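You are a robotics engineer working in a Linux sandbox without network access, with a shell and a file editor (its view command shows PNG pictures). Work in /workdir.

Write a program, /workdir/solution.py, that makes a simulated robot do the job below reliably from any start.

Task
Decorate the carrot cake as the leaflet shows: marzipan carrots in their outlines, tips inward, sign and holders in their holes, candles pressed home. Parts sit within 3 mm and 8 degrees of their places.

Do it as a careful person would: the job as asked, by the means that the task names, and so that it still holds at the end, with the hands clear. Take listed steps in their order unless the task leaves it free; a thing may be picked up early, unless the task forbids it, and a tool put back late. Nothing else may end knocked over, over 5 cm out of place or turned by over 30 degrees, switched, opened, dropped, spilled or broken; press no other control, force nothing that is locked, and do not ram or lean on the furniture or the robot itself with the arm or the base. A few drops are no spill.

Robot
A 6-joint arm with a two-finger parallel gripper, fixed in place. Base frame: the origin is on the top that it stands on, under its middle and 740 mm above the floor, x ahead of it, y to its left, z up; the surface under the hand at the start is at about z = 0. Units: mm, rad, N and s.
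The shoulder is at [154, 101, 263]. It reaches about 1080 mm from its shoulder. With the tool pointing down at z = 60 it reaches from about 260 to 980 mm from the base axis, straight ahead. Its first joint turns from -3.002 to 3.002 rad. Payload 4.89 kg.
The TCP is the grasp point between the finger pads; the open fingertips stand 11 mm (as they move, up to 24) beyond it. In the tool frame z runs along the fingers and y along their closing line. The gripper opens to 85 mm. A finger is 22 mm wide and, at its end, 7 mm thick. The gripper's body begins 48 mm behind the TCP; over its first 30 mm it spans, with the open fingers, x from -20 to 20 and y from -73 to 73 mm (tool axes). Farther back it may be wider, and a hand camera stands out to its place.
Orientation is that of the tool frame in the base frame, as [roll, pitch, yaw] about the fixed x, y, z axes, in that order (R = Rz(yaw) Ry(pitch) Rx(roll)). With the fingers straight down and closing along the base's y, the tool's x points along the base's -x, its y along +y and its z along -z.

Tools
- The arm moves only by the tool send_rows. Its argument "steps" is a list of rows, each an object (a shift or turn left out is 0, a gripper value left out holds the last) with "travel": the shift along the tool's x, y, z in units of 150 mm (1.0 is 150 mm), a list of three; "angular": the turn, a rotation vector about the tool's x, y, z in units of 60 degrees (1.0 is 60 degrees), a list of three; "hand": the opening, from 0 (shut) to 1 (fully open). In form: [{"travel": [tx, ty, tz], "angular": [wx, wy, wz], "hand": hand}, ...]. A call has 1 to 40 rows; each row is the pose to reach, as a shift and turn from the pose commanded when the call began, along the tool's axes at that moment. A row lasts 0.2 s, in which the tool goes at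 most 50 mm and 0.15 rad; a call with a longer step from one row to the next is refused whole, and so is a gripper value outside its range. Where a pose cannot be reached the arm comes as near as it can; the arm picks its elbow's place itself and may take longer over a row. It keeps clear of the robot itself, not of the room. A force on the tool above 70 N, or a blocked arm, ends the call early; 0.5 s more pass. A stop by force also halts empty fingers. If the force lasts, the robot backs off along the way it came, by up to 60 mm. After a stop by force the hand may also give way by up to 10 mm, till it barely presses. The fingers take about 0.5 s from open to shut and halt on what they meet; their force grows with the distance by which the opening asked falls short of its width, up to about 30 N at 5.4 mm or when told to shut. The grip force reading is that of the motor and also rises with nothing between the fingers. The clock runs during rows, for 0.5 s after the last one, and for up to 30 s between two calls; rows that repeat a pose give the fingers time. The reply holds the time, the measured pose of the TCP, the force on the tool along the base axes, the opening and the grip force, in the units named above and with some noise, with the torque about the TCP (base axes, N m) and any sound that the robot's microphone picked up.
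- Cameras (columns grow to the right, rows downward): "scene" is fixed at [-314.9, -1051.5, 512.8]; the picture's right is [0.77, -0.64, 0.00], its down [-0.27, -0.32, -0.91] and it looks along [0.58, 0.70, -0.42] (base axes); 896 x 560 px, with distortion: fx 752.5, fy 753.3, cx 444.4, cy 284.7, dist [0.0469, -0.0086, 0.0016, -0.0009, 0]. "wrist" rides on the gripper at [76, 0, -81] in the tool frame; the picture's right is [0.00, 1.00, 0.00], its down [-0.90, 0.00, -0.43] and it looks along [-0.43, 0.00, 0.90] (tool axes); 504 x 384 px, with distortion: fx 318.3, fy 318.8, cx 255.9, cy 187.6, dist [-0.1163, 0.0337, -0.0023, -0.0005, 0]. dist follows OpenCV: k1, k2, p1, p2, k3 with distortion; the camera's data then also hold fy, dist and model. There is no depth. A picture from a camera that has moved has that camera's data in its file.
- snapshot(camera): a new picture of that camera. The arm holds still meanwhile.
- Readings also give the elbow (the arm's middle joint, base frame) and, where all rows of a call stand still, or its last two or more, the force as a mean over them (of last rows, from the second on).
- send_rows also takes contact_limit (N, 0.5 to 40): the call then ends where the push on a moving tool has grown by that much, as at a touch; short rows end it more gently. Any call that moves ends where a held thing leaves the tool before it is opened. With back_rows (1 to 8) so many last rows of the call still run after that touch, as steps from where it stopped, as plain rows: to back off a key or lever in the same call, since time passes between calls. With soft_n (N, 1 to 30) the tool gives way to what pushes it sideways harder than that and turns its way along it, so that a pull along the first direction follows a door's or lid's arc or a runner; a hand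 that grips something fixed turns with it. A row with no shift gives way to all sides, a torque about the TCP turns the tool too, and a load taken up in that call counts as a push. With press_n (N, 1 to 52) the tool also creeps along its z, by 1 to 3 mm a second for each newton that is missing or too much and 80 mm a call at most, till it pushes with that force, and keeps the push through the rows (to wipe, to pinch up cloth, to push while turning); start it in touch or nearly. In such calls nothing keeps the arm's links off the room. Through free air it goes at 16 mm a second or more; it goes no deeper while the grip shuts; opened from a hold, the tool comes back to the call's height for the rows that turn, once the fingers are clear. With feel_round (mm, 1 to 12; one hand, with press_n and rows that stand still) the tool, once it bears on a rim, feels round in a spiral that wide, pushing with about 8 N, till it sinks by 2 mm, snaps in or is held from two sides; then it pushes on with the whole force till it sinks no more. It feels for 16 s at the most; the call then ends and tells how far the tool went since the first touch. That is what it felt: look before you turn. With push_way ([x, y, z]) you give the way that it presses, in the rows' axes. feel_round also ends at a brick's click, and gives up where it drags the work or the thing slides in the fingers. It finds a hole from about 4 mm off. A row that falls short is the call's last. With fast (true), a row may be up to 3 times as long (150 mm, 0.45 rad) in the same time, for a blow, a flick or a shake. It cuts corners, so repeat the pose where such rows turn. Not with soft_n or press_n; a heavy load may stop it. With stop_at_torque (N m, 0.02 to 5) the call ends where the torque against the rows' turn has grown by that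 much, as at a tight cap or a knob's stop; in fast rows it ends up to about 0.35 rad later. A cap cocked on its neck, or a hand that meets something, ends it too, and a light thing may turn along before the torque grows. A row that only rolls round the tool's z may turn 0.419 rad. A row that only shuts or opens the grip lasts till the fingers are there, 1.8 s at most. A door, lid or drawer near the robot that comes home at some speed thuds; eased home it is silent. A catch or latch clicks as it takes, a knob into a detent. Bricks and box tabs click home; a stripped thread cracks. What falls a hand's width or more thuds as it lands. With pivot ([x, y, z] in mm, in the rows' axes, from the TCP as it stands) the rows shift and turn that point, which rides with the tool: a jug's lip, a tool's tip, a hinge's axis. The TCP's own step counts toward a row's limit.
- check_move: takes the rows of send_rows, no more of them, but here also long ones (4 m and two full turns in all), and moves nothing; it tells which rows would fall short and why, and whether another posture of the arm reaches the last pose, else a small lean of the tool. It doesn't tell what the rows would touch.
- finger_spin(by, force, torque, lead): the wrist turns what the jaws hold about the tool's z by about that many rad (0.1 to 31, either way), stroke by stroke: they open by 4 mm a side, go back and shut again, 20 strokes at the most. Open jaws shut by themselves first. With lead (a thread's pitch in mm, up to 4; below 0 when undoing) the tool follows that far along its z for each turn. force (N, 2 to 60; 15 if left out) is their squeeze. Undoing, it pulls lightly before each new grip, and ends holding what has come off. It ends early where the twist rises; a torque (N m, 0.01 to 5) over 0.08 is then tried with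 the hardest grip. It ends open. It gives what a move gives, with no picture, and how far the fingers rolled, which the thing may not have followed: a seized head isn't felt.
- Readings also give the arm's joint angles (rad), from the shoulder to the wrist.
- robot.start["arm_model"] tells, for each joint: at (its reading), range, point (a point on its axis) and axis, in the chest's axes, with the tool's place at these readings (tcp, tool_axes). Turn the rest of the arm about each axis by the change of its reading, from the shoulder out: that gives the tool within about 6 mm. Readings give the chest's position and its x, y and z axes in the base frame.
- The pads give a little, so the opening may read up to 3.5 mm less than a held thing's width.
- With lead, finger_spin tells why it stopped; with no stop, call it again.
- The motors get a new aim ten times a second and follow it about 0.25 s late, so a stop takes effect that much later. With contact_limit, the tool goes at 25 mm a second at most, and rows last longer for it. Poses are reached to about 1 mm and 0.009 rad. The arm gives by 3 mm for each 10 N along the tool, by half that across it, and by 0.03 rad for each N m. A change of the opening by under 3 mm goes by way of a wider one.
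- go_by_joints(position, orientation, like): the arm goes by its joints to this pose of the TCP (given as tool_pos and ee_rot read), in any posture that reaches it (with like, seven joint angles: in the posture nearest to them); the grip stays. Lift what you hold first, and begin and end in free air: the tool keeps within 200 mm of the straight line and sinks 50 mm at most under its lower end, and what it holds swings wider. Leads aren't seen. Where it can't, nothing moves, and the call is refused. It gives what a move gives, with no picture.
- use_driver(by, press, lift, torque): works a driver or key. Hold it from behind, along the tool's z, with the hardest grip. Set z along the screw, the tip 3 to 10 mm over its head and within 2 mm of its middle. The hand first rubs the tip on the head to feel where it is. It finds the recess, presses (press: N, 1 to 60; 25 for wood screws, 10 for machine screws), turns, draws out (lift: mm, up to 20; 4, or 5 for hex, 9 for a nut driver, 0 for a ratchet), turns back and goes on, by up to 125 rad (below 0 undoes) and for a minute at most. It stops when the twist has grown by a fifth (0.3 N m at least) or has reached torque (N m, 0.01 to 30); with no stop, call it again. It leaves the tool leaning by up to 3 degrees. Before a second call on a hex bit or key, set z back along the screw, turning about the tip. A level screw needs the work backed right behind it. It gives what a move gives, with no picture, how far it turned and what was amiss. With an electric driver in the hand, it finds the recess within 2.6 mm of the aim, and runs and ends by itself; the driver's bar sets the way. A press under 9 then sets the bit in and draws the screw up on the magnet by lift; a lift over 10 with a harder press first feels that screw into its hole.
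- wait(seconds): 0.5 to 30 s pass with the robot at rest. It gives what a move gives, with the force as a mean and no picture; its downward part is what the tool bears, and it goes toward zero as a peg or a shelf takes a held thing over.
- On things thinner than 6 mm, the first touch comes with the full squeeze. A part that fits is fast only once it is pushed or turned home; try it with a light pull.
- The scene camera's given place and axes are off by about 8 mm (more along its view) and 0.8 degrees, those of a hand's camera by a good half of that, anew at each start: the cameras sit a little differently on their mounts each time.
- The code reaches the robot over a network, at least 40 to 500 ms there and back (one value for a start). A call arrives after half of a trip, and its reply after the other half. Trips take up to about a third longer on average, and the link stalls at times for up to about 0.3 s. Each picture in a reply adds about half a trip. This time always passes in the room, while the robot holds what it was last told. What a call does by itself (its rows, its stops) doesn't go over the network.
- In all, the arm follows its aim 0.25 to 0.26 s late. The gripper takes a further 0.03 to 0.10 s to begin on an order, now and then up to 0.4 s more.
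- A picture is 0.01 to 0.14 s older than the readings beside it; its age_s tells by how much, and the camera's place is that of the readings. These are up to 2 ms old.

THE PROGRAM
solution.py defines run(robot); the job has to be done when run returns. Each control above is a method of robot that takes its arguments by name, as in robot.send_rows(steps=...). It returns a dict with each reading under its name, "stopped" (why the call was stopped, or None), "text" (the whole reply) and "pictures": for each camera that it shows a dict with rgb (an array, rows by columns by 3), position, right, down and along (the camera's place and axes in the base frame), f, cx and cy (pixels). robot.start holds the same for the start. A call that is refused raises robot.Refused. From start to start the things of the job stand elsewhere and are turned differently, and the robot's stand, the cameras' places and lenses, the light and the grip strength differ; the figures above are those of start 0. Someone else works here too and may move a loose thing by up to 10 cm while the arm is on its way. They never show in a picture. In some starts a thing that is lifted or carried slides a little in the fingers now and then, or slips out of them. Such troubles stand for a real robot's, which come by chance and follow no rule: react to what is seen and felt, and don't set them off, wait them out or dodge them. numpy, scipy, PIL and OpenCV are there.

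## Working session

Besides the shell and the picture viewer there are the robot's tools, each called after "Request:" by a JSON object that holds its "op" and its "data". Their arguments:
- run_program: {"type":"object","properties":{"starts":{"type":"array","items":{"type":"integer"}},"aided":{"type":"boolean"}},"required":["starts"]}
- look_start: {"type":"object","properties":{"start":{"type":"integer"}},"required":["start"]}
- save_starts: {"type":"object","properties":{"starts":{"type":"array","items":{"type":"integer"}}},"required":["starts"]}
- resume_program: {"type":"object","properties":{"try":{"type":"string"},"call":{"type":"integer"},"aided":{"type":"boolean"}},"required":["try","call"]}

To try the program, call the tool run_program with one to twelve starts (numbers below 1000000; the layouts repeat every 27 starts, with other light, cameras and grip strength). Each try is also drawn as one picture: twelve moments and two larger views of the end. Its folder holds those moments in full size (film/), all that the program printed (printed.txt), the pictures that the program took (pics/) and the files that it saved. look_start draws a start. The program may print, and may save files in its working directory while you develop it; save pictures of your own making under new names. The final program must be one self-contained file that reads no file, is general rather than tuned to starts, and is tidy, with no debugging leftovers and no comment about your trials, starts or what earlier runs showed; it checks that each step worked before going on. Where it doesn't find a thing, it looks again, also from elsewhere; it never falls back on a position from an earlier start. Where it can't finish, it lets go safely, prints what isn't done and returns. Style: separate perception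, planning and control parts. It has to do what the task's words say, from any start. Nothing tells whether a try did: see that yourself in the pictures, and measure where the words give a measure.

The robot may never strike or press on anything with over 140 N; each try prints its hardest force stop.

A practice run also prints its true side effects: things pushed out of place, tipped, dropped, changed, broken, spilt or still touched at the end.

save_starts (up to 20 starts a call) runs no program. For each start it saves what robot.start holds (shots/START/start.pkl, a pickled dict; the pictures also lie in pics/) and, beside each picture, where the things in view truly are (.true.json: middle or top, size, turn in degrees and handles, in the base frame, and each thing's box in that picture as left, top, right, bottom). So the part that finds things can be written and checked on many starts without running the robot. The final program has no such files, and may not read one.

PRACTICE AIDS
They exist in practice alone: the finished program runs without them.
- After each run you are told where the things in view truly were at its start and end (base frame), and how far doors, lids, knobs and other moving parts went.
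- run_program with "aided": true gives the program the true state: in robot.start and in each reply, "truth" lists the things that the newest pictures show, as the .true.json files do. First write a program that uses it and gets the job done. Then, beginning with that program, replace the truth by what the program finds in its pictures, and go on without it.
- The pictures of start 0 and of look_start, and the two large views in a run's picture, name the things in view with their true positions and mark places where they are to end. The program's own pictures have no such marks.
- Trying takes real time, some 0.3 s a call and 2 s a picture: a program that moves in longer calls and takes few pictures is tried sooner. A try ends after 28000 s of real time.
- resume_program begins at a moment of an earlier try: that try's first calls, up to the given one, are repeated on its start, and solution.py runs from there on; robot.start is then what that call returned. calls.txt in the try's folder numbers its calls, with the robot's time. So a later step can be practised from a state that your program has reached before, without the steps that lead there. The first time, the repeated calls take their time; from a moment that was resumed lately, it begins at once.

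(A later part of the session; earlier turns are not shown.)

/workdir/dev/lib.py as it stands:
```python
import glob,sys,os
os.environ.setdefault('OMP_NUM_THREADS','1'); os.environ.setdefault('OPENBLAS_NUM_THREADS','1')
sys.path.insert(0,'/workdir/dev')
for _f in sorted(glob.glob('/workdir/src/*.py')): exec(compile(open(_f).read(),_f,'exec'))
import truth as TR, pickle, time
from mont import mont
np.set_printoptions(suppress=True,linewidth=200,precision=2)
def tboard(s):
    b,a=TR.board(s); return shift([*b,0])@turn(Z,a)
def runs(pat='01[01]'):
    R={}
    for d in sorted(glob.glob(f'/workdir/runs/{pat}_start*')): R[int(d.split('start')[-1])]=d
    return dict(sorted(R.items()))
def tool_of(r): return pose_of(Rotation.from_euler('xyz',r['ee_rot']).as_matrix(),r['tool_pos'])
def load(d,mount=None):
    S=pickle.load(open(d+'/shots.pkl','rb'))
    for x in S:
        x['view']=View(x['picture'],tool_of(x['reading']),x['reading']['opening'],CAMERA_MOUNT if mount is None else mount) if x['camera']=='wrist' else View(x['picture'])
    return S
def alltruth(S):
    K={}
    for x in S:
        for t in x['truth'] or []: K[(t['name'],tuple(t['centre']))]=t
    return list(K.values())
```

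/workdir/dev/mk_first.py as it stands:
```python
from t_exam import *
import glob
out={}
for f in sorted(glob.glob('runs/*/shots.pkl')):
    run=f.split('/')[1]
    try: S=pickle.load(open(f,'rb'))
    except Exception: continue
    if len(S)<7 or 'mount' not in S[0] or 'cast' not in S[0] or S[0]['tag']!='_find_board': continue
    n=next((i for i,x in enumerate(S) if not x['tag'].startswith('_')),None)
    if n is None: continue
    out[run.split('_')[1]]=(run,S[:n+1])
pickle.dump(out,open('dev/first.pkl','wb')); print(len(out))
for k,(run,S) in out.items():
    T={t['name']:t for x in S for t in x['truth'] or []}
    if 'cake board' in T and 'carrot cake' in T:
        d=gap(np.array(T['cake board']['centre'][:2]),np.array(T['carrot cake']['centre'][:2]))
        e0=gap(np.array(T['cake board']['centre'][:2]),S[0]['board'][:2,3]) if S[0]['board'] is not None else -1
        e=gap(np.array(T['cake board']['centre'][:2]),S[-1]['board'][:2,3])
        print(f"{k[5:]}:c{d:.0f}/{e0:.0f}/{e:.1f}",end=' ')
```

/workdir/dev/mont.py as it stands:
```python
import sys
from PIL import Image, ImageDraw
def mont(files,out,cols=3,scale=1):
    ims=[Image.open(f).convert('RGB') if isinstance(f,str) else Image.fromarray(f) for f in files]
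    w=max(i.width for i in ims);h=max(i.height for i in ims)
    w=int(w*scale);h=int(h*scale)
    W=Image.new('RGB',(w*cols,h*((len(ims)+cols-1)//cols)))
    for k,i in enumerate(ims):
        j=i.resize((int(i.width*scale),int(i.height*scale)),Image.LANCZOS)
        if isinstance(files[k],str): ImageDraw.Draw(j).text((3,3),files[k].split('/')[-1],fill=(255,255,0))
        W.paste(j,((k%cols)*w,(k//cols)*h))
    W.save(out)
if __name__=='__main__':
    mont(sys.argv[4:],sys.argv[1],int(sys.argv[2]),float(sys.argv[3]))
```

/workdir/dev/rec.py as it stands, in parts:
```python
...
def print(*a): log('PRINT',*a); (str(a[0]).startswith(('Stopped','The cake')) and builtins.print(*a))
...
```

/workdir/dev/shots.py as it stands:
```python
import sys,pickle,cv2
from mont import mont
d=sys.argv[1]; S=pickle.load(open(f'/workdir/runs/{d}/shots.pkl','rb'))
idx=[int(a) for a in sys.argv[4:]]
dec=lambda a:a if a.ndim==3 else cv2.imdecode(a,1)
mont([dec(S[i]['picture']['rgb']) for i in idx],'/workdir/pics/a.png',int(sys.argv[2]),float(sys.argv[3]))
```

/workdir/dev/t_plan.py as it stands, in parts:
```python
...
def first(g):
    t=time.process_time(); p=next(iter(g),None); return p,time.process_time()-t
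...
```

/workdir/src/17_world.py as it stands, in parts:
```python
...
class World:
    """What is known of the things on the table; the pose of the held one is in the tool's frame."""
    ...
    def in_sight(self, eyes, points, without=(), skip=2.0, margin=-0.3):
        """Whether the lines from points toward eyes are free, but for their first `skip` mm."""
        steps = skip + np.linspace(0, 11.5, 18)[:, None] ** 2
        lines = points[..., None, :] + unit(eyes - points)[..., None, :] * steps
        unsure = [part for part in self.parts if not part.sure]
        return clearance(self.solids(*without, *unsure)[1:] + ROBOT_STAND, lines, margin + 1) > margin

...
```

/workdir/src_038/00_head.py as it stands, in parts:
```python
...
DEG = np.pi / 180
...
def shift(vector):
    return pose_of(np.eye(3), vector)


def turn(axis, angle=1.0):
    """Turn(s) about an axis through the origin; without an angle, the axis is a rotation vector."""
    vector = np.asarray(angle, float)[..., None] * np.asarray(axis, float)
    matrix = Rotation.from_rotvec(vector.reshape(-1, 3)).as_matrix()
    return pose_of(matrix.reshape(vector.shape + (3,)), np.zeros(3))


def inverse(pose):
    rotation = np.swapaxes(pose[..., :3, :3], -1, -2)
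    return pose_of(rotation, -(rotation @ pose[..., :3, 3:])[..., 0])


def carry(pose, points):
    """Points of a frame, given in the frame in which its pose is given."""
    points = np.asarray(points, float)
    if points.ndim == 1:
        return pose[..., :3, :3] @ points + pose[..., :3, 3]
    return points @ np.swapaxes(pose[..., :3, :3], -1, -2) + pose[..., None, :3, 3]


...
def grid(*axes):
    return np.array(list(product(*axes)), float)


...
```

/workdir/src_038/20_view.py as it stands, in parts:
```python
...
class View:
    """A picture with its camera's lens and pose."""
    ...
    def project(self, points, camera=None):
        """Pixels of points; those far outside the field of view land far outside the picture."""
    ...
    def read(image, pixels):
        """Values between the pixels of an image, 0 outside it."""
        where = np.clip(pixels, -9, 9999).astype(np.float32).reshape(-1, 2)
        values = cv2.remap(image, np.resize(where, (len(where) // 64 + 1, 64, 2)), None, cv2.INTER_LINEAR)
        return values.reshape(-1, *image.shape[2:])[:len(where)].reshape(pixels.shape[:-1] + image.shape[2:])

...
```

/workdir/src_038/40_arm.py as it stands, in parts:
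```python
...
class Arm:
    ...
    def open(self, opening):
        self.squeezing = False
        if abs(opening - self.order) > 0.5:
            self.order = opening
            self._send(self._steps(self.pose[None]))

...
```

```bash
cd /workdir && cat src/34_plan_grasp.py
```

```text
LEAST_ROOM = 1.0
STAND_OFF = 70.0
LET_GO = 8.0
FIRM, WEAK = 0.5, 0.2


def attitudes(headings, tilts, leans):
    """Turns of the tool from straight down: leans about its closing line, tilts of that line, headings."""
    heading, tilt, lean = grid(headings, tilts, leans).T * DEG
    return turn(Z, heading) @ turn(X, tilt) @ turn(Y, lean) @ TOOL_DOWN


def on_tiptoe(turns, opening):
    """The tool, so turned, with the lowest part of its fingertips at the origin."""
    tips = carry(turns, finger_points(opening)[:8])
    lowest = tips[..., 2].min(axis=1, keepdims=True)
    shares = ramp(tips[..., 2] - lowest, 9, 0)[..., None]
    return shift(-np.c_[(shares * tips[..., :2]).sum(axis=1) / shares.sum(axis=1), lowest]) @ turns


@lru_cache(maxsize=None)
def grasps_of(grip, least_hold):
    """Tool poses in a thing's frame for a grip, their costs, and a number that equally turned ones share."""
    spins, pitches = np.array(list(grip.spins)) * DEG, np.arange(24) * 15 * DEG
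    turns = (turn(Z, spins)[:, None] @ turn(Y, pitches)).reshape(-1, 4, 4)
    tip, depths = fingertip(grip.width), np.r_[np.arange(0.2, 5.1, 0.8), 7, 9, 13, 17]
    pads = grid([-8.5, -7, -5.5, -4, -2, 0, 2, 4, 5.5, 7, 8.5], [0], tip - depths + grip.thickness / 2.5)
    poses = (turns[:, None] @ shift(-pads)).reshape(-1, 4, 4)
    x, _, z = np.moveaxis(carry(inverse(poses), np.linspace(-0.5, 0.5, 9)[:, None] * grip.length * Z), -1, 0)
    inside = np.minimum(PAD_HALF_WIDTH - np.abs(x), tip - z) + grip.thickness / 2
    hold = grip.firmness * np.mean(0.8 * ramp(inside, -0.5, 2.5) + 0.2 * ramp(inside, 2.5, 7), axis=1)
    costs = 5 * (1 - hold) + 0.03 * np.abs(x.mean(axis=1))
    costs += np.repeat(list(grip.spins.values()), len(pitches) * len(pads))
    kept = hold > least_hold
    return grip.frame @ poses[kept], costs[kept], np.flatnonzero(kept) // len(pads)


def tilt_cost(z_up):
    """What it costs to lean the tool, by the upward share of its z axis."""
    return 0.8 * np.arccos(np.clip(-z_up, -1, 1)) ** 2


def tightness(room):
    """What it costs to have so little room round the hand."""
    return np.where(room > LEAST_ROOM, 0.6 * np.maximum(2.2 - room, 0) + 0.02 * np.maximum(10 - room, 0), np.inf)


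def backed(tool, distances):
    return tool[..., None, :, :] @ shift(-np.array(distances, float)[:, None] * Z)


def cheapest(costs, groups):
    """The index of the cheapest in each group, cheapest first."""
    order = np.argsort(costs)
    return order[np.sort(np.unique(groups[order], return_index=True)[1])]


def untried(part, tools):
    """Which tool poses differ from all in which a thing has been handled."""
    return ~np.any([np.zeros(len(tools), bool), *(alike(tools, tried, 9, 20 * DEG) for tried in part.tried)], axis=0)


@dataclass
class Put:
    """Where to let a thing go: its pose, the shift up to where it hovers first, and the seat (or -1) below."""

    pose: np.ndarray
    way_in: np.ndarray
    seat: int
    drop: float

    def moved(self, move):
        return replace(self, pose=move @ self.pose)

    def course(self, held):
        """The tool's poses when it hovers, when it lets go and when it has backed off."""
        tool, far = backed(self.pose @ inverse(held), [0, STAND_OFF])
        return shift(self.way_in) @ tool, tool, far


@dataclass
class Goals:
    """Several puts, field by field, and their costs."""

    poses: np.ndarray
    ways_in: np.ndarray
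    seats: np.ndarray
    drops: np.ndarray
    costs: np.ndarray

    def put(self, index):
        return Put(self.poses[index], self.ways_in[index], self.seats[index], self.drops[index])


@dataclass
class Pick:
    """How to take a thing, and a put that can follow."""

    grip: Grip
    grasp: np.ndarray       # the tool's pose in the frame of the thing as it lies
    held: np.ndarray        # the thing's pose in the tool's frame, once the pads have turned it
    opening: float
    put: Put


@dataclass
class Shove:
    """A level stroke of the shut fingers from a pose of the tool, and how far it should move a thing."""

    start: np.ndarray
    stroke: np.ndarray
    way: np.ndarray
    on_top: bool = False    # whether the fingertips bear on the thing's top


class Places:
    """Chooses where a thing is to be let go: on the cake, or on open ground from which it can be taken better."""

    RELEASES = attitudes([0], np.arange(-55, 56, 11), np.arange(-75, 76, 15))
    USUAL_PINCHES = shift(3 * Z) @ on_tiptoe(attitudes(np.arange(0, 360, 45), [0], [-40, -20, 0, 20, 40]), 32)

    def __init__(self, paths):
        self.paths, self.world, self.kinematics = paths, paths.world, paths.kinematics

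    def seats(self, kind):
        """The free places on the cake. Candles fill those by the sign first, which only an upright hand reaches."""
        spins = np.arange(0, 360, 15 if kind.round else 360)
        seats, drops, spins = grid(self.world.free_seats(kind), kind.drops, spins).T
        seats, costs = seats.astype(int), np.array([kind.drops[drop] for drop in drops])
        costs -= 0.01 * np.array(kind.seats)[seats, 0, 3] * (kind is CANDLE)
        poses = self.world.cake @ np.array(kind.seats)[seats] @ shift(drops[:, None] * Z) @ turn(Z, spins * DEG)
        return Goals(poses, (kind.depth + 25) * poses[:, :3, 2], seats, drops, costs)

    def access(self, spots, solids):
        """The share of the usual pinches for which there is room at each of some spots on the ground."""
        tools = backed(shift(spots)[:, None] @ self.USUAL_PINCHES, [0, STAND_OFF])
        return np.mean(self.paths.slack(tools, Hand(32), solids, 3).min(axis=2) > LEAST_ROOM, axis=1)

    def open_ground(self, kind, near, without=None):
        """Spots of bare, level ground that the hand can reach from most sides, the best ones near a point."""
        solids, radius = self.world.solids(without), 1.3 * np.linalg.norm(kind.skin, axis=1).max() + 4
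        flat = grid(np.arange(-240, 111, 43), np.arange(-350, 351, 50))
        flat = flat[~within(flat, PAPER[0] - 35, PAPER[1] + 35)]
        spots = carry(self.world.board, np.c_[flat, BOARD_TOP * within(flat, 40 - BOARD_HALF, BOARD_HALF - 40)])
        spots = spots[clearance(solids, spots[:, None] + lathe(*grid(np.linspace(0, radius, 5), [6])), 6) > 5]
        return spots[np.argsort(np.linalg.norm(spots - near, axis=1) - 1200 * self.access(spots, solids))[:8]]

    def releases(self, kind, width, grasps):
        """For each grasp and attitude: what it costs to let go so, the TCP's height, and the thing's fall."""
        ups = self.RELEASES[:, 2, :3] @ np.swapaxes(grasps[:, :3, :3], 1, 2)
        touching = kind.height(ups) + dot(ups, grasps[:, None, :3, 3])
        lowest = np.minimum(*(Hand(opening).lowest(self.RELEASES, 3) for opening in (width, width + LET_GO)))
        heights = np.maximum(touching + 0.5, 1.3 * LEAST_ROOM - lowest)
        falls = heights - touching
        costs = kind.awkward(ups) + falls / 5 + np.maximum(falls - 12, 0) + 0.3 * tilt_cost(self.RELEASES[:, 2, 2])
        return costs, heights, falls

    def benches(self, kind, width, grasp, spots):
        """Poses over some spots from which a thing, held by a grasp, falls so that it lies well."""
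        costs, heights, falls = (values[0] for values in self.releases(kind, width, grasp[None]))
        headings = np.arange(0, 360, 30) + self.paths.random.integers(30)
        spot, heading, way = grid(range(len(spots)), headings, np.argsort(costs)[:12]).astype(int).T
        tools = shift(spots[spot] + heights[way, None] * Z) @ turn(Z, heading * DEG) @ self.RELEASES[way]
        return Goals(tools @ inverse(grasp), np.tile(40 * Z, (len(way), 1)), np.full(len(way), -1), falls[way],
                     3 * costs[way] + 0.1 * spot)

    def _room(self, tools, ways_in, width, solids):
        """The least room that the hand has as it comes down to some poses, lets go and backs off."""
        entry = shift(ways_in[:, None] * np.array([[0], [0.5], [1]])) @ tools[:, None]
        leaving = backed(tools, [0, 20, 45, STAND_OFF])
        return np.minimum(self.paths.slack(entry, Hand(width), solids, 10).min(axis=1),
                          self.paths.slack(leaving, Hand(width + LET_GO), solids, 10).min(axis=1))

    def pairs(self, width, grasps, costs, groups, goals, starts, solids):
        """Pairs of a grasp's number and a put for which the hand has room, about the best first."""
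        start_joints = self.kinematics.joints(starts)[0]
        tips = np.concatenate([finger_points(round(width + extra))[:8] for extra in (0, LET_GO)])
        x_up, y_up, z_up = (goals.poses[:, 2, :3] @ grasps[:, :3, axis].T for axis in range(3))
        bounds = costs + goals.costs[:, None] + tilt_cost(z_up) + 1.5 * np.maximum(-x_up, 0)
        pairs = np.flatnonzero((z_up < -0.1) & (np.abs(y_up) < 0.85))
        pairs, tried = pairs[np.argsort(bounds.flat[pairs])], np.zeros(0, int)
        for first in range(0, min(len(pairs), 400000), 8000):
            goal, grasp = np.unravel_index(pairs[first:first + 8000], bounds.shape)
            tools, sorts = goals.poses[goal] @ grasps[grasp], groups[grasp] * len(goals.poses) + goal
            q, reached = self.kinematics.joints(tools)
            room = clearance(solids, carry(tools, tips), 10)
            totals = bounds[goal, grasp] + tightness(room) + 0.15 * self.paths.effort(start_joints[grasp], q)
            usable = np.flatnonzero(reached & (room > LEAST_ROOM) & ~np.isin(sorts, tried))
            usable = usable[cheapest(totals[usable], sorts[usable])]
            for batch in filter(len, np.array_split(usable, len(usable) // 150 + 1)):
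                tried = np.r_[tried, sorts[batch]]
                room = self._room(tools[batch], goals.ways_in[goal[batch]], width, solids)
                for index in batch[np.argsort(totals[batch] + tightness(room))][:np.sum(room > LEAST_ROOM)]:
                    yield grasp[index], goals.put(goal[index])
                if len(tried) > 5000:
                    return

    def puts(self, held, width, goals, tool, solids):
        """Ways to bring a thing, which has a pose in the tool's frame, to one of the goals."""
        none = np.zeros(1, int)
        return (put for _, put in self.pairs(width, inverse(held)[None], none, none, goals, tool[None], solids))


class Grasps:
    """Chooses how to pinch a thing so that it can be both taken and put down, or else how to shove it."""

    SKEWS = (0, 10, -10, 20, -20, 30, -30, 40, -40)
    SHOVERS = on_tiptoe(attitudes(np.arange(0, 360, 22.5), [-20, 0, 20], np.arange(-60, 61, 15)), 0)
    ROLLERS = on_tiptoe(attitudes([0, 180], [0, -20, 20], [0]), 0)

    def __init__(self, places):
        self.places, self.paths, self.world, self.kinematics = places, places.paths, places.world, places.kinematics

    def access(self, part):
        spot = np.r_[part.position[:2], self.world.ground(part.position)]
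        return self.places.access(spot[None], self.world.solids(part))[0]

    def lies_well(self, part):
        """Whether a thing lies as it would if it had been laid on open ground."""
        return (part.kind is SIGN or part.kind.awkward(part.pose[2, :3]) < 0.5) and self.access(part) > 0.7

    def way_out(self, part):
        """The shift that frees a thing: along its axis out of a hole, else straight up."""
        sunk = clearance(self.world.solids(part), carry(part.pose, part.kind.skin), 1) < -7
        return (part.kind.depth + 12) * part.pose[:3, 2] if sunk else 6 * Z

    def _taking(self, part, turned, width, grasps, solids):
        """What it costs to come in, pinch and leave by each grasp, and the opening to come with."""
        tools = turned @ grasps
        across = (carry(part.pose, part.kind.points) @ tools[:, :3, 1].T) - dot(tools[:, :3, 3], tools[:, :3, 1])
        needed = np.maximum(2 * np.round(np.abs(across).max(axis=0)), width)
        choices = np.minimum(needed + np.array([[16], [9], [5]]), FULL_OPENING)
        rooms = np.zeros(choices.shape)
        for opening in np.unique(choices):
            near = backed(tools[np.nonzero(choices == opening)[1]], [0, 12])
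            rooms[choices == opening] = clearance(solids, carry(near, finger_points(round(opening))), 10).min(axis=1)
        widest = np.ptp(part.kind.points @ grasps[:, :3, 1].T, axis=0)
        shuts = (widest < width + 3) | (clearance(part.kind.solids, carry(grasps, finger_points(round(width))), 1) > 0)
        costs = np.where(shuts, tightness(rooms) + [[0], [0.4], [1.2]], np.inf)
        openings, costs = choices[costs.argmin(axis=0), np.arange(len(tools))], costs.min(axis=0)
        lifted = shift(self.way_out(part)) @ tools
        course = np.concatenate([backed(tools, [0, 35, STAND_OFF]), backed(lifted, [0, 25, 50])], axis=1)
        for opening in np.unique(openings[np.isfinite(costs)]):
            some = (openings == opening) & np.isfinite(costs)
            costs[some] += 0.3 * tightness(self.paths.slack(course[some], Hand(opening), solids, 10).min(axis=1))
        loads = carry(course[:, 3:] @ inverse(grasps)[:, None], part.kind.points[::5])
        return np.where(clearance(solids, loads, 1).min(axis=1) > -0.5, costs, np.inf), openings

    def _lots(self, part, turned, grip, least_hold, solids, extra_cost):
        """Grasps by which a thing can be taken if the pads turn it so, with costs, groups and openings, in lots."""
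        grasps, costs, groups = grasps_of(grip, least_hold)
        tools = turned @ grasps
        keep = (tools[:, 2, 2] < -0.15) & (np.abs(tools[:, 2, 1]) < 0.65)
        keep[keep] = self.kinematics.joints(tools[keep])[1] & untried(part, tools[keep])
        keep[keep] = clearance(solids, carry(tools[keep], finger_points(round(grip.width))[:8]), 2) > LEAST_ROOM
        grasps, groups = grasps[keep], groups[keep]
        costs = costs[keep] + tilt_cost(tools[keep, 2, 2]) + 2 * np.abs(tools[keep, 2, 1])
        if len(grasps):
            best = cheapest(costs, groups)
            extras = dict(zip(groups[best], extra_cost(grasps[best])))
            costs = costs + [extras[group] for group in groups]
        order = np.argsort(costs)[:np.isfinite(costs).sum()]
        for first in range(0, len(order), 600):
            lot = order[first:first + 600]
            extra, openings = self._taking(part, turned, grip.width, grasps[lot], solids)
            fine = np.isfinite(extra)
            if fine.any():
                yield grasps[lot][fine], (costs[lot] + extra)[fine], groups[lot][fine], openings[fine]

    def for_seats(self, part, least_hold):
        """Ways to take a thing after which it can be put into a free place on the cake."""
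        def from_above(grasps):
            return np.where((goals.poses[:, 2, :3] @ grasps[:, :3, 2].T).min(axis=0) < -0.1, 0, np.inf)

        solids, goals = self.world.solids(part), self.places.seats(part.kind)
        for grip in part.kind.grips:
            offers = {}
            for grasps, costs, groups, openings in self._lots(part, part.pose, grip, least_hold, solids, from_above):
                starts = part.pose @ grasps
                for index, put in self.places.pairs(grip.width, grasps, costs, groups, goals, starts, solids):
                    offers[groups[index]] = offers.get(groups[index], 0) + 1
                    if offers[groups[index]] < 4:
                        yield Pick(grip, grasps[index], inverse(grasps[index]), openings[index], put)

    def _for_bench(self, part, turned, grip, least_hold, solids):
        """The best few grasps of a grip by which a thing can be taken and laid down well, with costs and openings."""
        def letting_go(grasps):
            return 1.5 * self.places.releases(part.kind, grip.width, grasps)[0].min(axis=1)

        for grasps, costs, groups, openings in self._lots(part, turned, grip, least_hold, solids, letting_go):
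            return [(costs[index], grip, grasps[index], openings[index]) for index in cheapest(costs, groups)[:6]]
        return []

    def for_benches(self, part, least_hold):
        """Ways to take a thing to open ground; where no other will do, the pads turn it as they shut."""
        solids, spots = self.world.solids(part), None
        pivot = shift(carry(part.pose, part.kind.grips[0].frame[:3, 3]))
        sunk = min(clearance(solids, carry(part.pose, part.kind.points), 0), 0)
        for skew in self.SKEWS:
            turned = pivot @ turn(Z, skew * DEG) @ inverse(pivot) @ part.pose
            if clearance(solids, carry(turned, part.kind.points), 0) < sunk - 1:
                continue
            options = [option for grip in part.kind.grips if not skew or grip.width < 40
                       for option in self._for_bench(part, turned, grip, least_hold, solids)]
            for _, grip, grasp, opening in sorted(options, key=lambda option: option[0]):
                spots = self.places.open_ground(part.kind, part.position, part) if spots is None else spots
                goals = self.places.benches(part.kind, grip.width, grasp, spots)
                for put in islice(self.places.puts(inverse(grasp), grip.width, goals, turned @ grasp, solids), 1):
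                    yield Pick(grip, inverse(part.pose) @ turned @ grasp, inverse(grasp), opening, put)

    def _rubbers(self, part, starts, stroke, solids):
        """Those poses over a thing from which the shut fingers have room for a stroke on its top, upright first."""
        sweep = shift(np.linspace(-7 * Z, stroke - 7 * Z, 4)) @ starts[:, None]
        course = np.concatenate([sweep, backed(starts, [35, STAND_OFF]), backed(sweep[:, -1], [35, STAND_OFF])], axis=1)
        free = (self.paths.slack(course, Hand(0), solids, 3).min(axis=1) > LEAST_ROOM) & untried(part, starts)
        return sorted(starts[free], key=lambda tool: tool[2, 2])

    def rolls(self, part):
        """Ways to roll a carrot toward its flat side under the shut fingertips, the short way round first."""
        solids, shell = self.world.solids(part), carry(part.pose, CARROT.shell)
        roll, side = np.arctan2(*part.pose[2, 1:3]), unit(np.cross(Z, part.pose[:3, 0]))
        over = np.r_[carry(part.pose, CARROT_GIRTH)[:2], shell[:, 2].max() + 3]
        for whole in (roll, roll - np.copysign(2 * np.pi, roll))[:1 + (abs(roll) > 100 * DEG)]:
            angle = np.copysign(min(abs(whole) + 10 * DEG, 135 * DEG), whole)
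            way = CARROT_RADIUS * angle * carry(turn(Z, CARROT_TAPER / 2 * angle), side)
            if clearance(solids, shell + 2 * Z + way * np.linspace(0.2, 1.2, 6)[:, None, None], 0).min() < 0:
                continue
            starts = shift(over - way / 2) @ turn(Z, np.arctan2(way[1], way[0])) @ self.ROLLERS
            for start in self._rubbers(part, starts, 2 * way, solids):
                yield Shove(start, 2 * way, way, on_top=True)

    def _ways_to_room(self, part, lengths):
        """Free, level shifts of a thing after which the hand has more room round it, with their worth, best first."""
        solids, shell = self.world.solids(part), carry(part.pose, part.kind.shell)
        ways = np.concatenate([circle(length, count=16) for length in lengths]) @ self.world.board[:3, :3].T
        tracks = shell + 2 * Z + (ways[:, None] * np.linspace(0.1, 1, 10)[:, None])[:, :, None]
        ways = ways[clearance(solids, tracks, 0).min(axis=1) > -0.5]
        ends = part.position + ways
        ends[:, 2] = self.world.ground(ends)
        worth = self.places.access(ends, solids) - self.access(part) - np.linalg.norm(ways, axis=1) / 1000
        return [(ways[index], worth[index]) for index in np.argsort(-worth)[:np.sum(worth > 0)]]

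    def shoves(self, part):
        """Ways to shove a thing that cannot be pinched to where the hand has more room, best first."""
        solids, shell = self.world.solids(part), carry(part.pose, part.kind.shell)
        for lengths in ((25, 45, 70), (110, 150)):
            strokes = [stroke for way, worth in self._ways_to_room(part, lengths)[:20]
                       for stroke in self._strokes(part, shell, way, -4 * worth, solids)]
            yield from (shove for _, shove in sorted(strokes, key=lambda stroke: stroke[0]))

    def drags(self, part):
        """Ways to drag a thing under the shut fingertips, for when they cannot get behind it."""
        solids, shell = self.world.solids(part), carry(part.pose, part.kind.shell)
        starts = shift(shell[shell[:, 2] > shell[:, 2].max() - 1].mean(axis=0) + 3.5 * Z) @ self.SHOVERS
        for way, _ in self._ways_to_room(part, (25, 50)):
            yield from (Shove(start, way, way, on_top=True) for start in self._rubbers(part, starts, way, solids)[:2])

    def _strokes(self, part, shell, way, base_cost, solids):
        """The best few strokes, with their costs, that meet a thing squarely and move it by a way."""
        ahead, middle = unit(way), carry(part.pose, part.kind.grips[0].frame[:3, 3])
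        floor = self.world.ground(shell[shell[:, 2].argmin()])
        tools = np.concatenate([shift([*middle[:2], floor + lift]) @ self.SHOVERS for lift in (1.2, BOARD_TOP + 1.2)])
        ends = shift(np.array([-20 * ahead, way - 10 * ahead]))[:, None] @ tools
        keep = self.kinematics.joints(ends)[1].all(axis=0)
        keep &= clearance(solids, carry(ends, finger_points(0)[:8]), 2).min(axis=0) > LEAST_ROOM
        tools, steps = tools[keep], np.arange(-60, 1, 3.0)
        # The gap between fingers and thing shrinks as fast as the fingers go if they meet it squarely.
        tip = fingertip(0)
        fingers = Solid.box(np.eye(4), [-PAD_HALF_WIDTH, -7, tip - 60], [PAD_HALF_WIDTH, 7, tip])
        gaps = fingers.distance(carry(inverse(shift(steps[:, None] * ahead) @ tools[:, None]), shell[::2])).min(axis=2)
        rows, touch = np.arange(len(tools)), np.argmax(gaps < 2, axis=1)
        square = (gaps[rows, touch - 1] - gaps[rows, touch]) / 3
        starts = shift((steps[touch] - 9)[:, None] * ahead) @ tools
        strokes = way + (9 + gaps[rows, touch])[:, None] * ahead
        costs = base_cost + 4 * (1 - square) + tilt_cost(tools[:, 2, 2])
        chosen = np.flatnonzero((touch > 0) & (square > 0.7) & untried(part, starts))
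        chosen = chosen[np.argsort(costs[chosen])][:150]
        if not len(chosen):
            return []
        sweep = shift(strokes[chosen, None] * np.linspace(0, 1, 12)[:, None]) @ starts[chosen, None]
        course = np.concatenate([sweep, backed(sweep[:, -1], [35, STAND_OFF])], axis=1)
        coming = backed(starts[chosen], [0, 15, 35, STAND_OFF])
        room = np.minimum(self.paths.slack(course, Hand(0), solids, 3).min(axis=1),
                          self.paths.slack(coming, Hand(0), self.world.solids(), 3).min(axis=1))
        return [(costs[index], Shove(starts[index], strokes[index], way)) for index in chosen[room > LEAST_ROOM][:2]]
```

```bash
cd /workdir && ./py dev/shots.py 040_start1021 3 1.0 94 95 126 127 128 133; cat > dev/t_leaf.py <<'EOF'
from lib import *
import glob,json
seen={}
for d in sorted(glob.glob('shots/*'),key=lambda d:int(d.split('/')[1])):
    k=(int(d[6:]))%27
    for f in glob.glob(d+'/pics/*.true.json'):
        J=json.load(open(f)); J=J if isinstance(J,list) else J['things']
        for t in J: seen.setdefault(k,{})[t['name'],tuple(t['centre'])]=t
for k in sorted(seen):
    T=list(seen[k].values()); tb=[t for t in T if t['name']=='cake board']
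    if not tb: print(k,'no board'); continue
    tb=tb[0]; B=inverse(shift([*tb['centre'][:2],0])@turn(Z,(tb['yaw']+90)*DEG))
    print(k,'L',[(carry(B,t['centre'])[:2].round().astype(int).tolist(),t['yaw']-tb['yaw']) for t in T if t['name']=='leaflet'][:1],[(t['name'][-6:],carry(B,t['centre']).round().astype(int).tolist()) for t in T if t['name'] in('candle holder','marzipan carrot') and carry(B,t['centre'])[0]>145])
print([t for t in T if t['name']=='leaflet'][:1])
EOF
./py dev/t_leaf.py | cut -c1-200
```

```text
0 L [([260, 0], 0.0)] []
1 L [([260, 0], 0.0)] []
2 L [([260, 0], 0.0)] []
3 L [([262, 45], 0.0)] []
4 L [([260, 1], 0.0)] []
5 L [([260, 0], 0.0)] []
6 L [([263, 2], 1.0)] []
7 L [([260, 1], 0.0)] []
8 L [([260, 0], 360.0)] []
9 L [([264, -11], -1.0)] []
10 L [([260, 0], 0.0)] []
11 L [([260, 0], 0.0)] []
12 L [([260, 0], 360.0)] []
13 L [([260, 0], 0.0)] []
14 L [([260, 0], 0.0)] []
15 L [([260, -1], 0.0)] []
16 L [([260, 0], 0.0)] []
17 L [([260, 0], 0.0)] []
18 L [([260, 0], 0.0)] []
19 L [([262, -15], -1.0)] []
20 L [([260, 0], 0.0)] []
21 L [([260, -1], 0.0)] []
22 L [([260, 0], 0.0)] [('holder', [167, -228, 17])]
23 L [] []
24 L [([262, 5], 0.0)] []
25 L [([260, 0], 0.0)] []
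26 L [([260, 0], 0.0)] []
[{'name': 'leaflet', 'centre': [522.0, -470.0, 133.0], 'size': [420.0, 193.0, 265.0], 'yaw': -90.0, 'tilt': 0, 'foot_top_z': [0.0, 265.0], 'box': [512, 127, 748, 366]}]
```

View /workdir/pics/a.png

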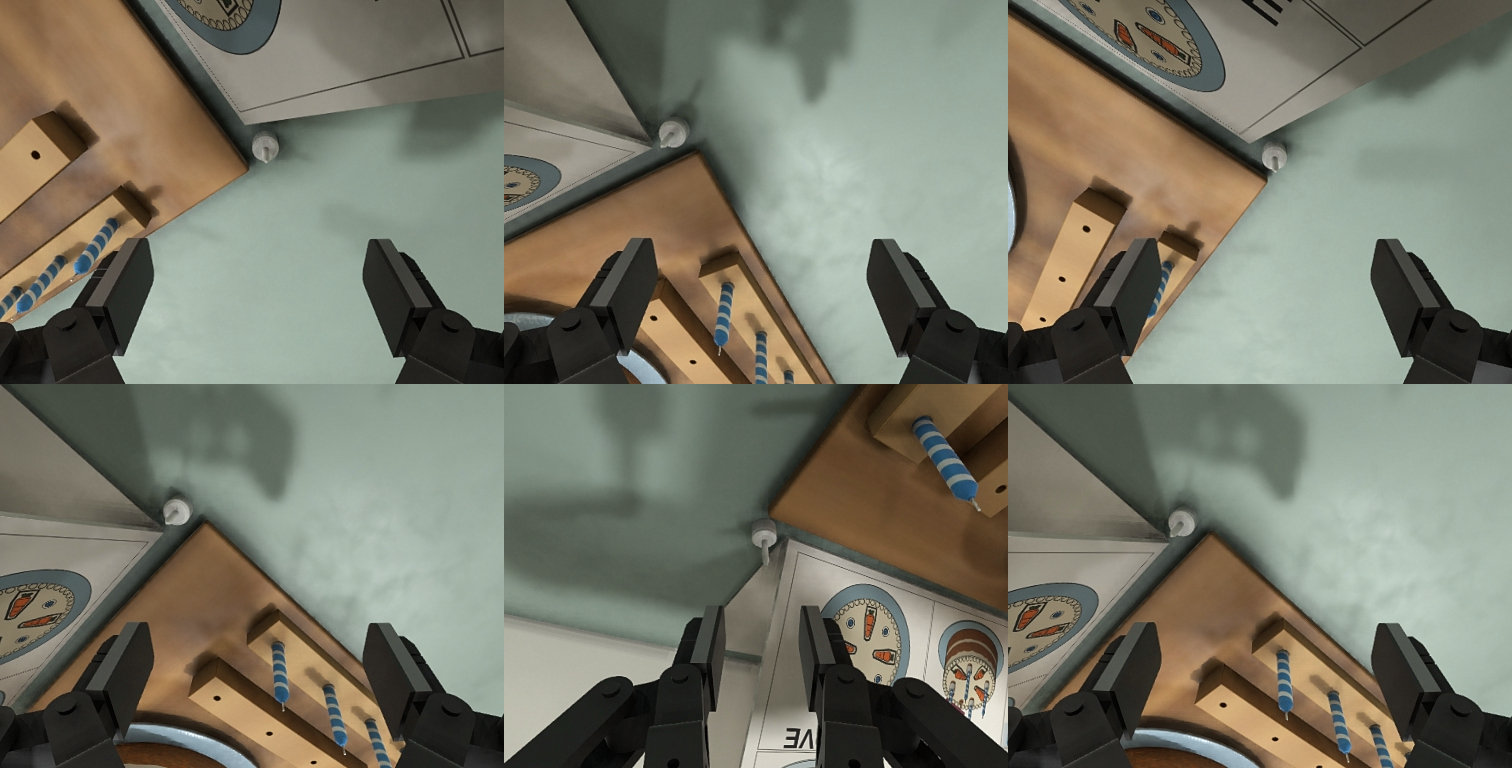

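```bash
cd /workdir && ./py dev/mk_first.py | head -1; cat > dev/t_leaf2.py <<'EOF'
from t_exam import *
F=pickle.load(open('dev/first.pkl','rb'))
def V(x,mount):
    p=dict(x['picture']); 
    if p['rgb'].ndim<3: p['rgb']=cv2.imdecode(p['rgb'],1)
    return View(p,tool_of(x['reading']),x['reading']['opening'],mount)
def load(k):
    run,S=F[k]; Vs=[V(y,S[-1]['mount']) for y in S[:-1] if y['camera']=='wrist']
    for u in Vs: u.cast=S[-1]['cast']
    T={t['name']:t for x in S for t in x['truth'] or []}
    return Vs,S[-1]['board'],S[-1]['cake'],T
if __name__=='__main__':
  ims=[]
  for k in ['start0','start1018','start1021','start1012','start7','start1010']:
    Vs,B,C,T=load(k); face=B@shift([163,0,0])@turn(Y,27*DEG)
    P=carry(face,grid([0],np.arange(270,-270,-1.5),np.arange(300,-20,-1.5))).reshape(360,-1,3).transpose(1,0,2)
    w=World(None,C); tot=0;cnt=0;bl=0
    for v in Vs:
        px=v.project(P); m=v.read(v.clear,px)*w.in_sight(v.eye,P.reshape(-1,3)).reshape(P.shape[:2]); tot=tot+v.read(v.rgb,px)*m[...,None]; cnt=cnt+m
        l,r,b=v.tones; bl=bl+v.read(((b-v.cast[1])-(r-v.cast[0])).astype(np.float32),px)*m
    a=(tot/np.maximum(cnt,1)[...,None])[...,::-1].astype(np.uint8); b=np.clip(128+400*bl/np.maximum(cnt,1),0,255).astype(np.uint8)
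    ims.append(np.hstack([a,cv2.cvtColor(b,cv2.COLOR_GRAY2BGR)]))
  cv2.imwrite('pics/a.png',np.vstack([np.hstack(ims[i:i+2]) for i in (0,2,4)]))
EOF
./py dev/t_leaf2.py
```

```text
31
```

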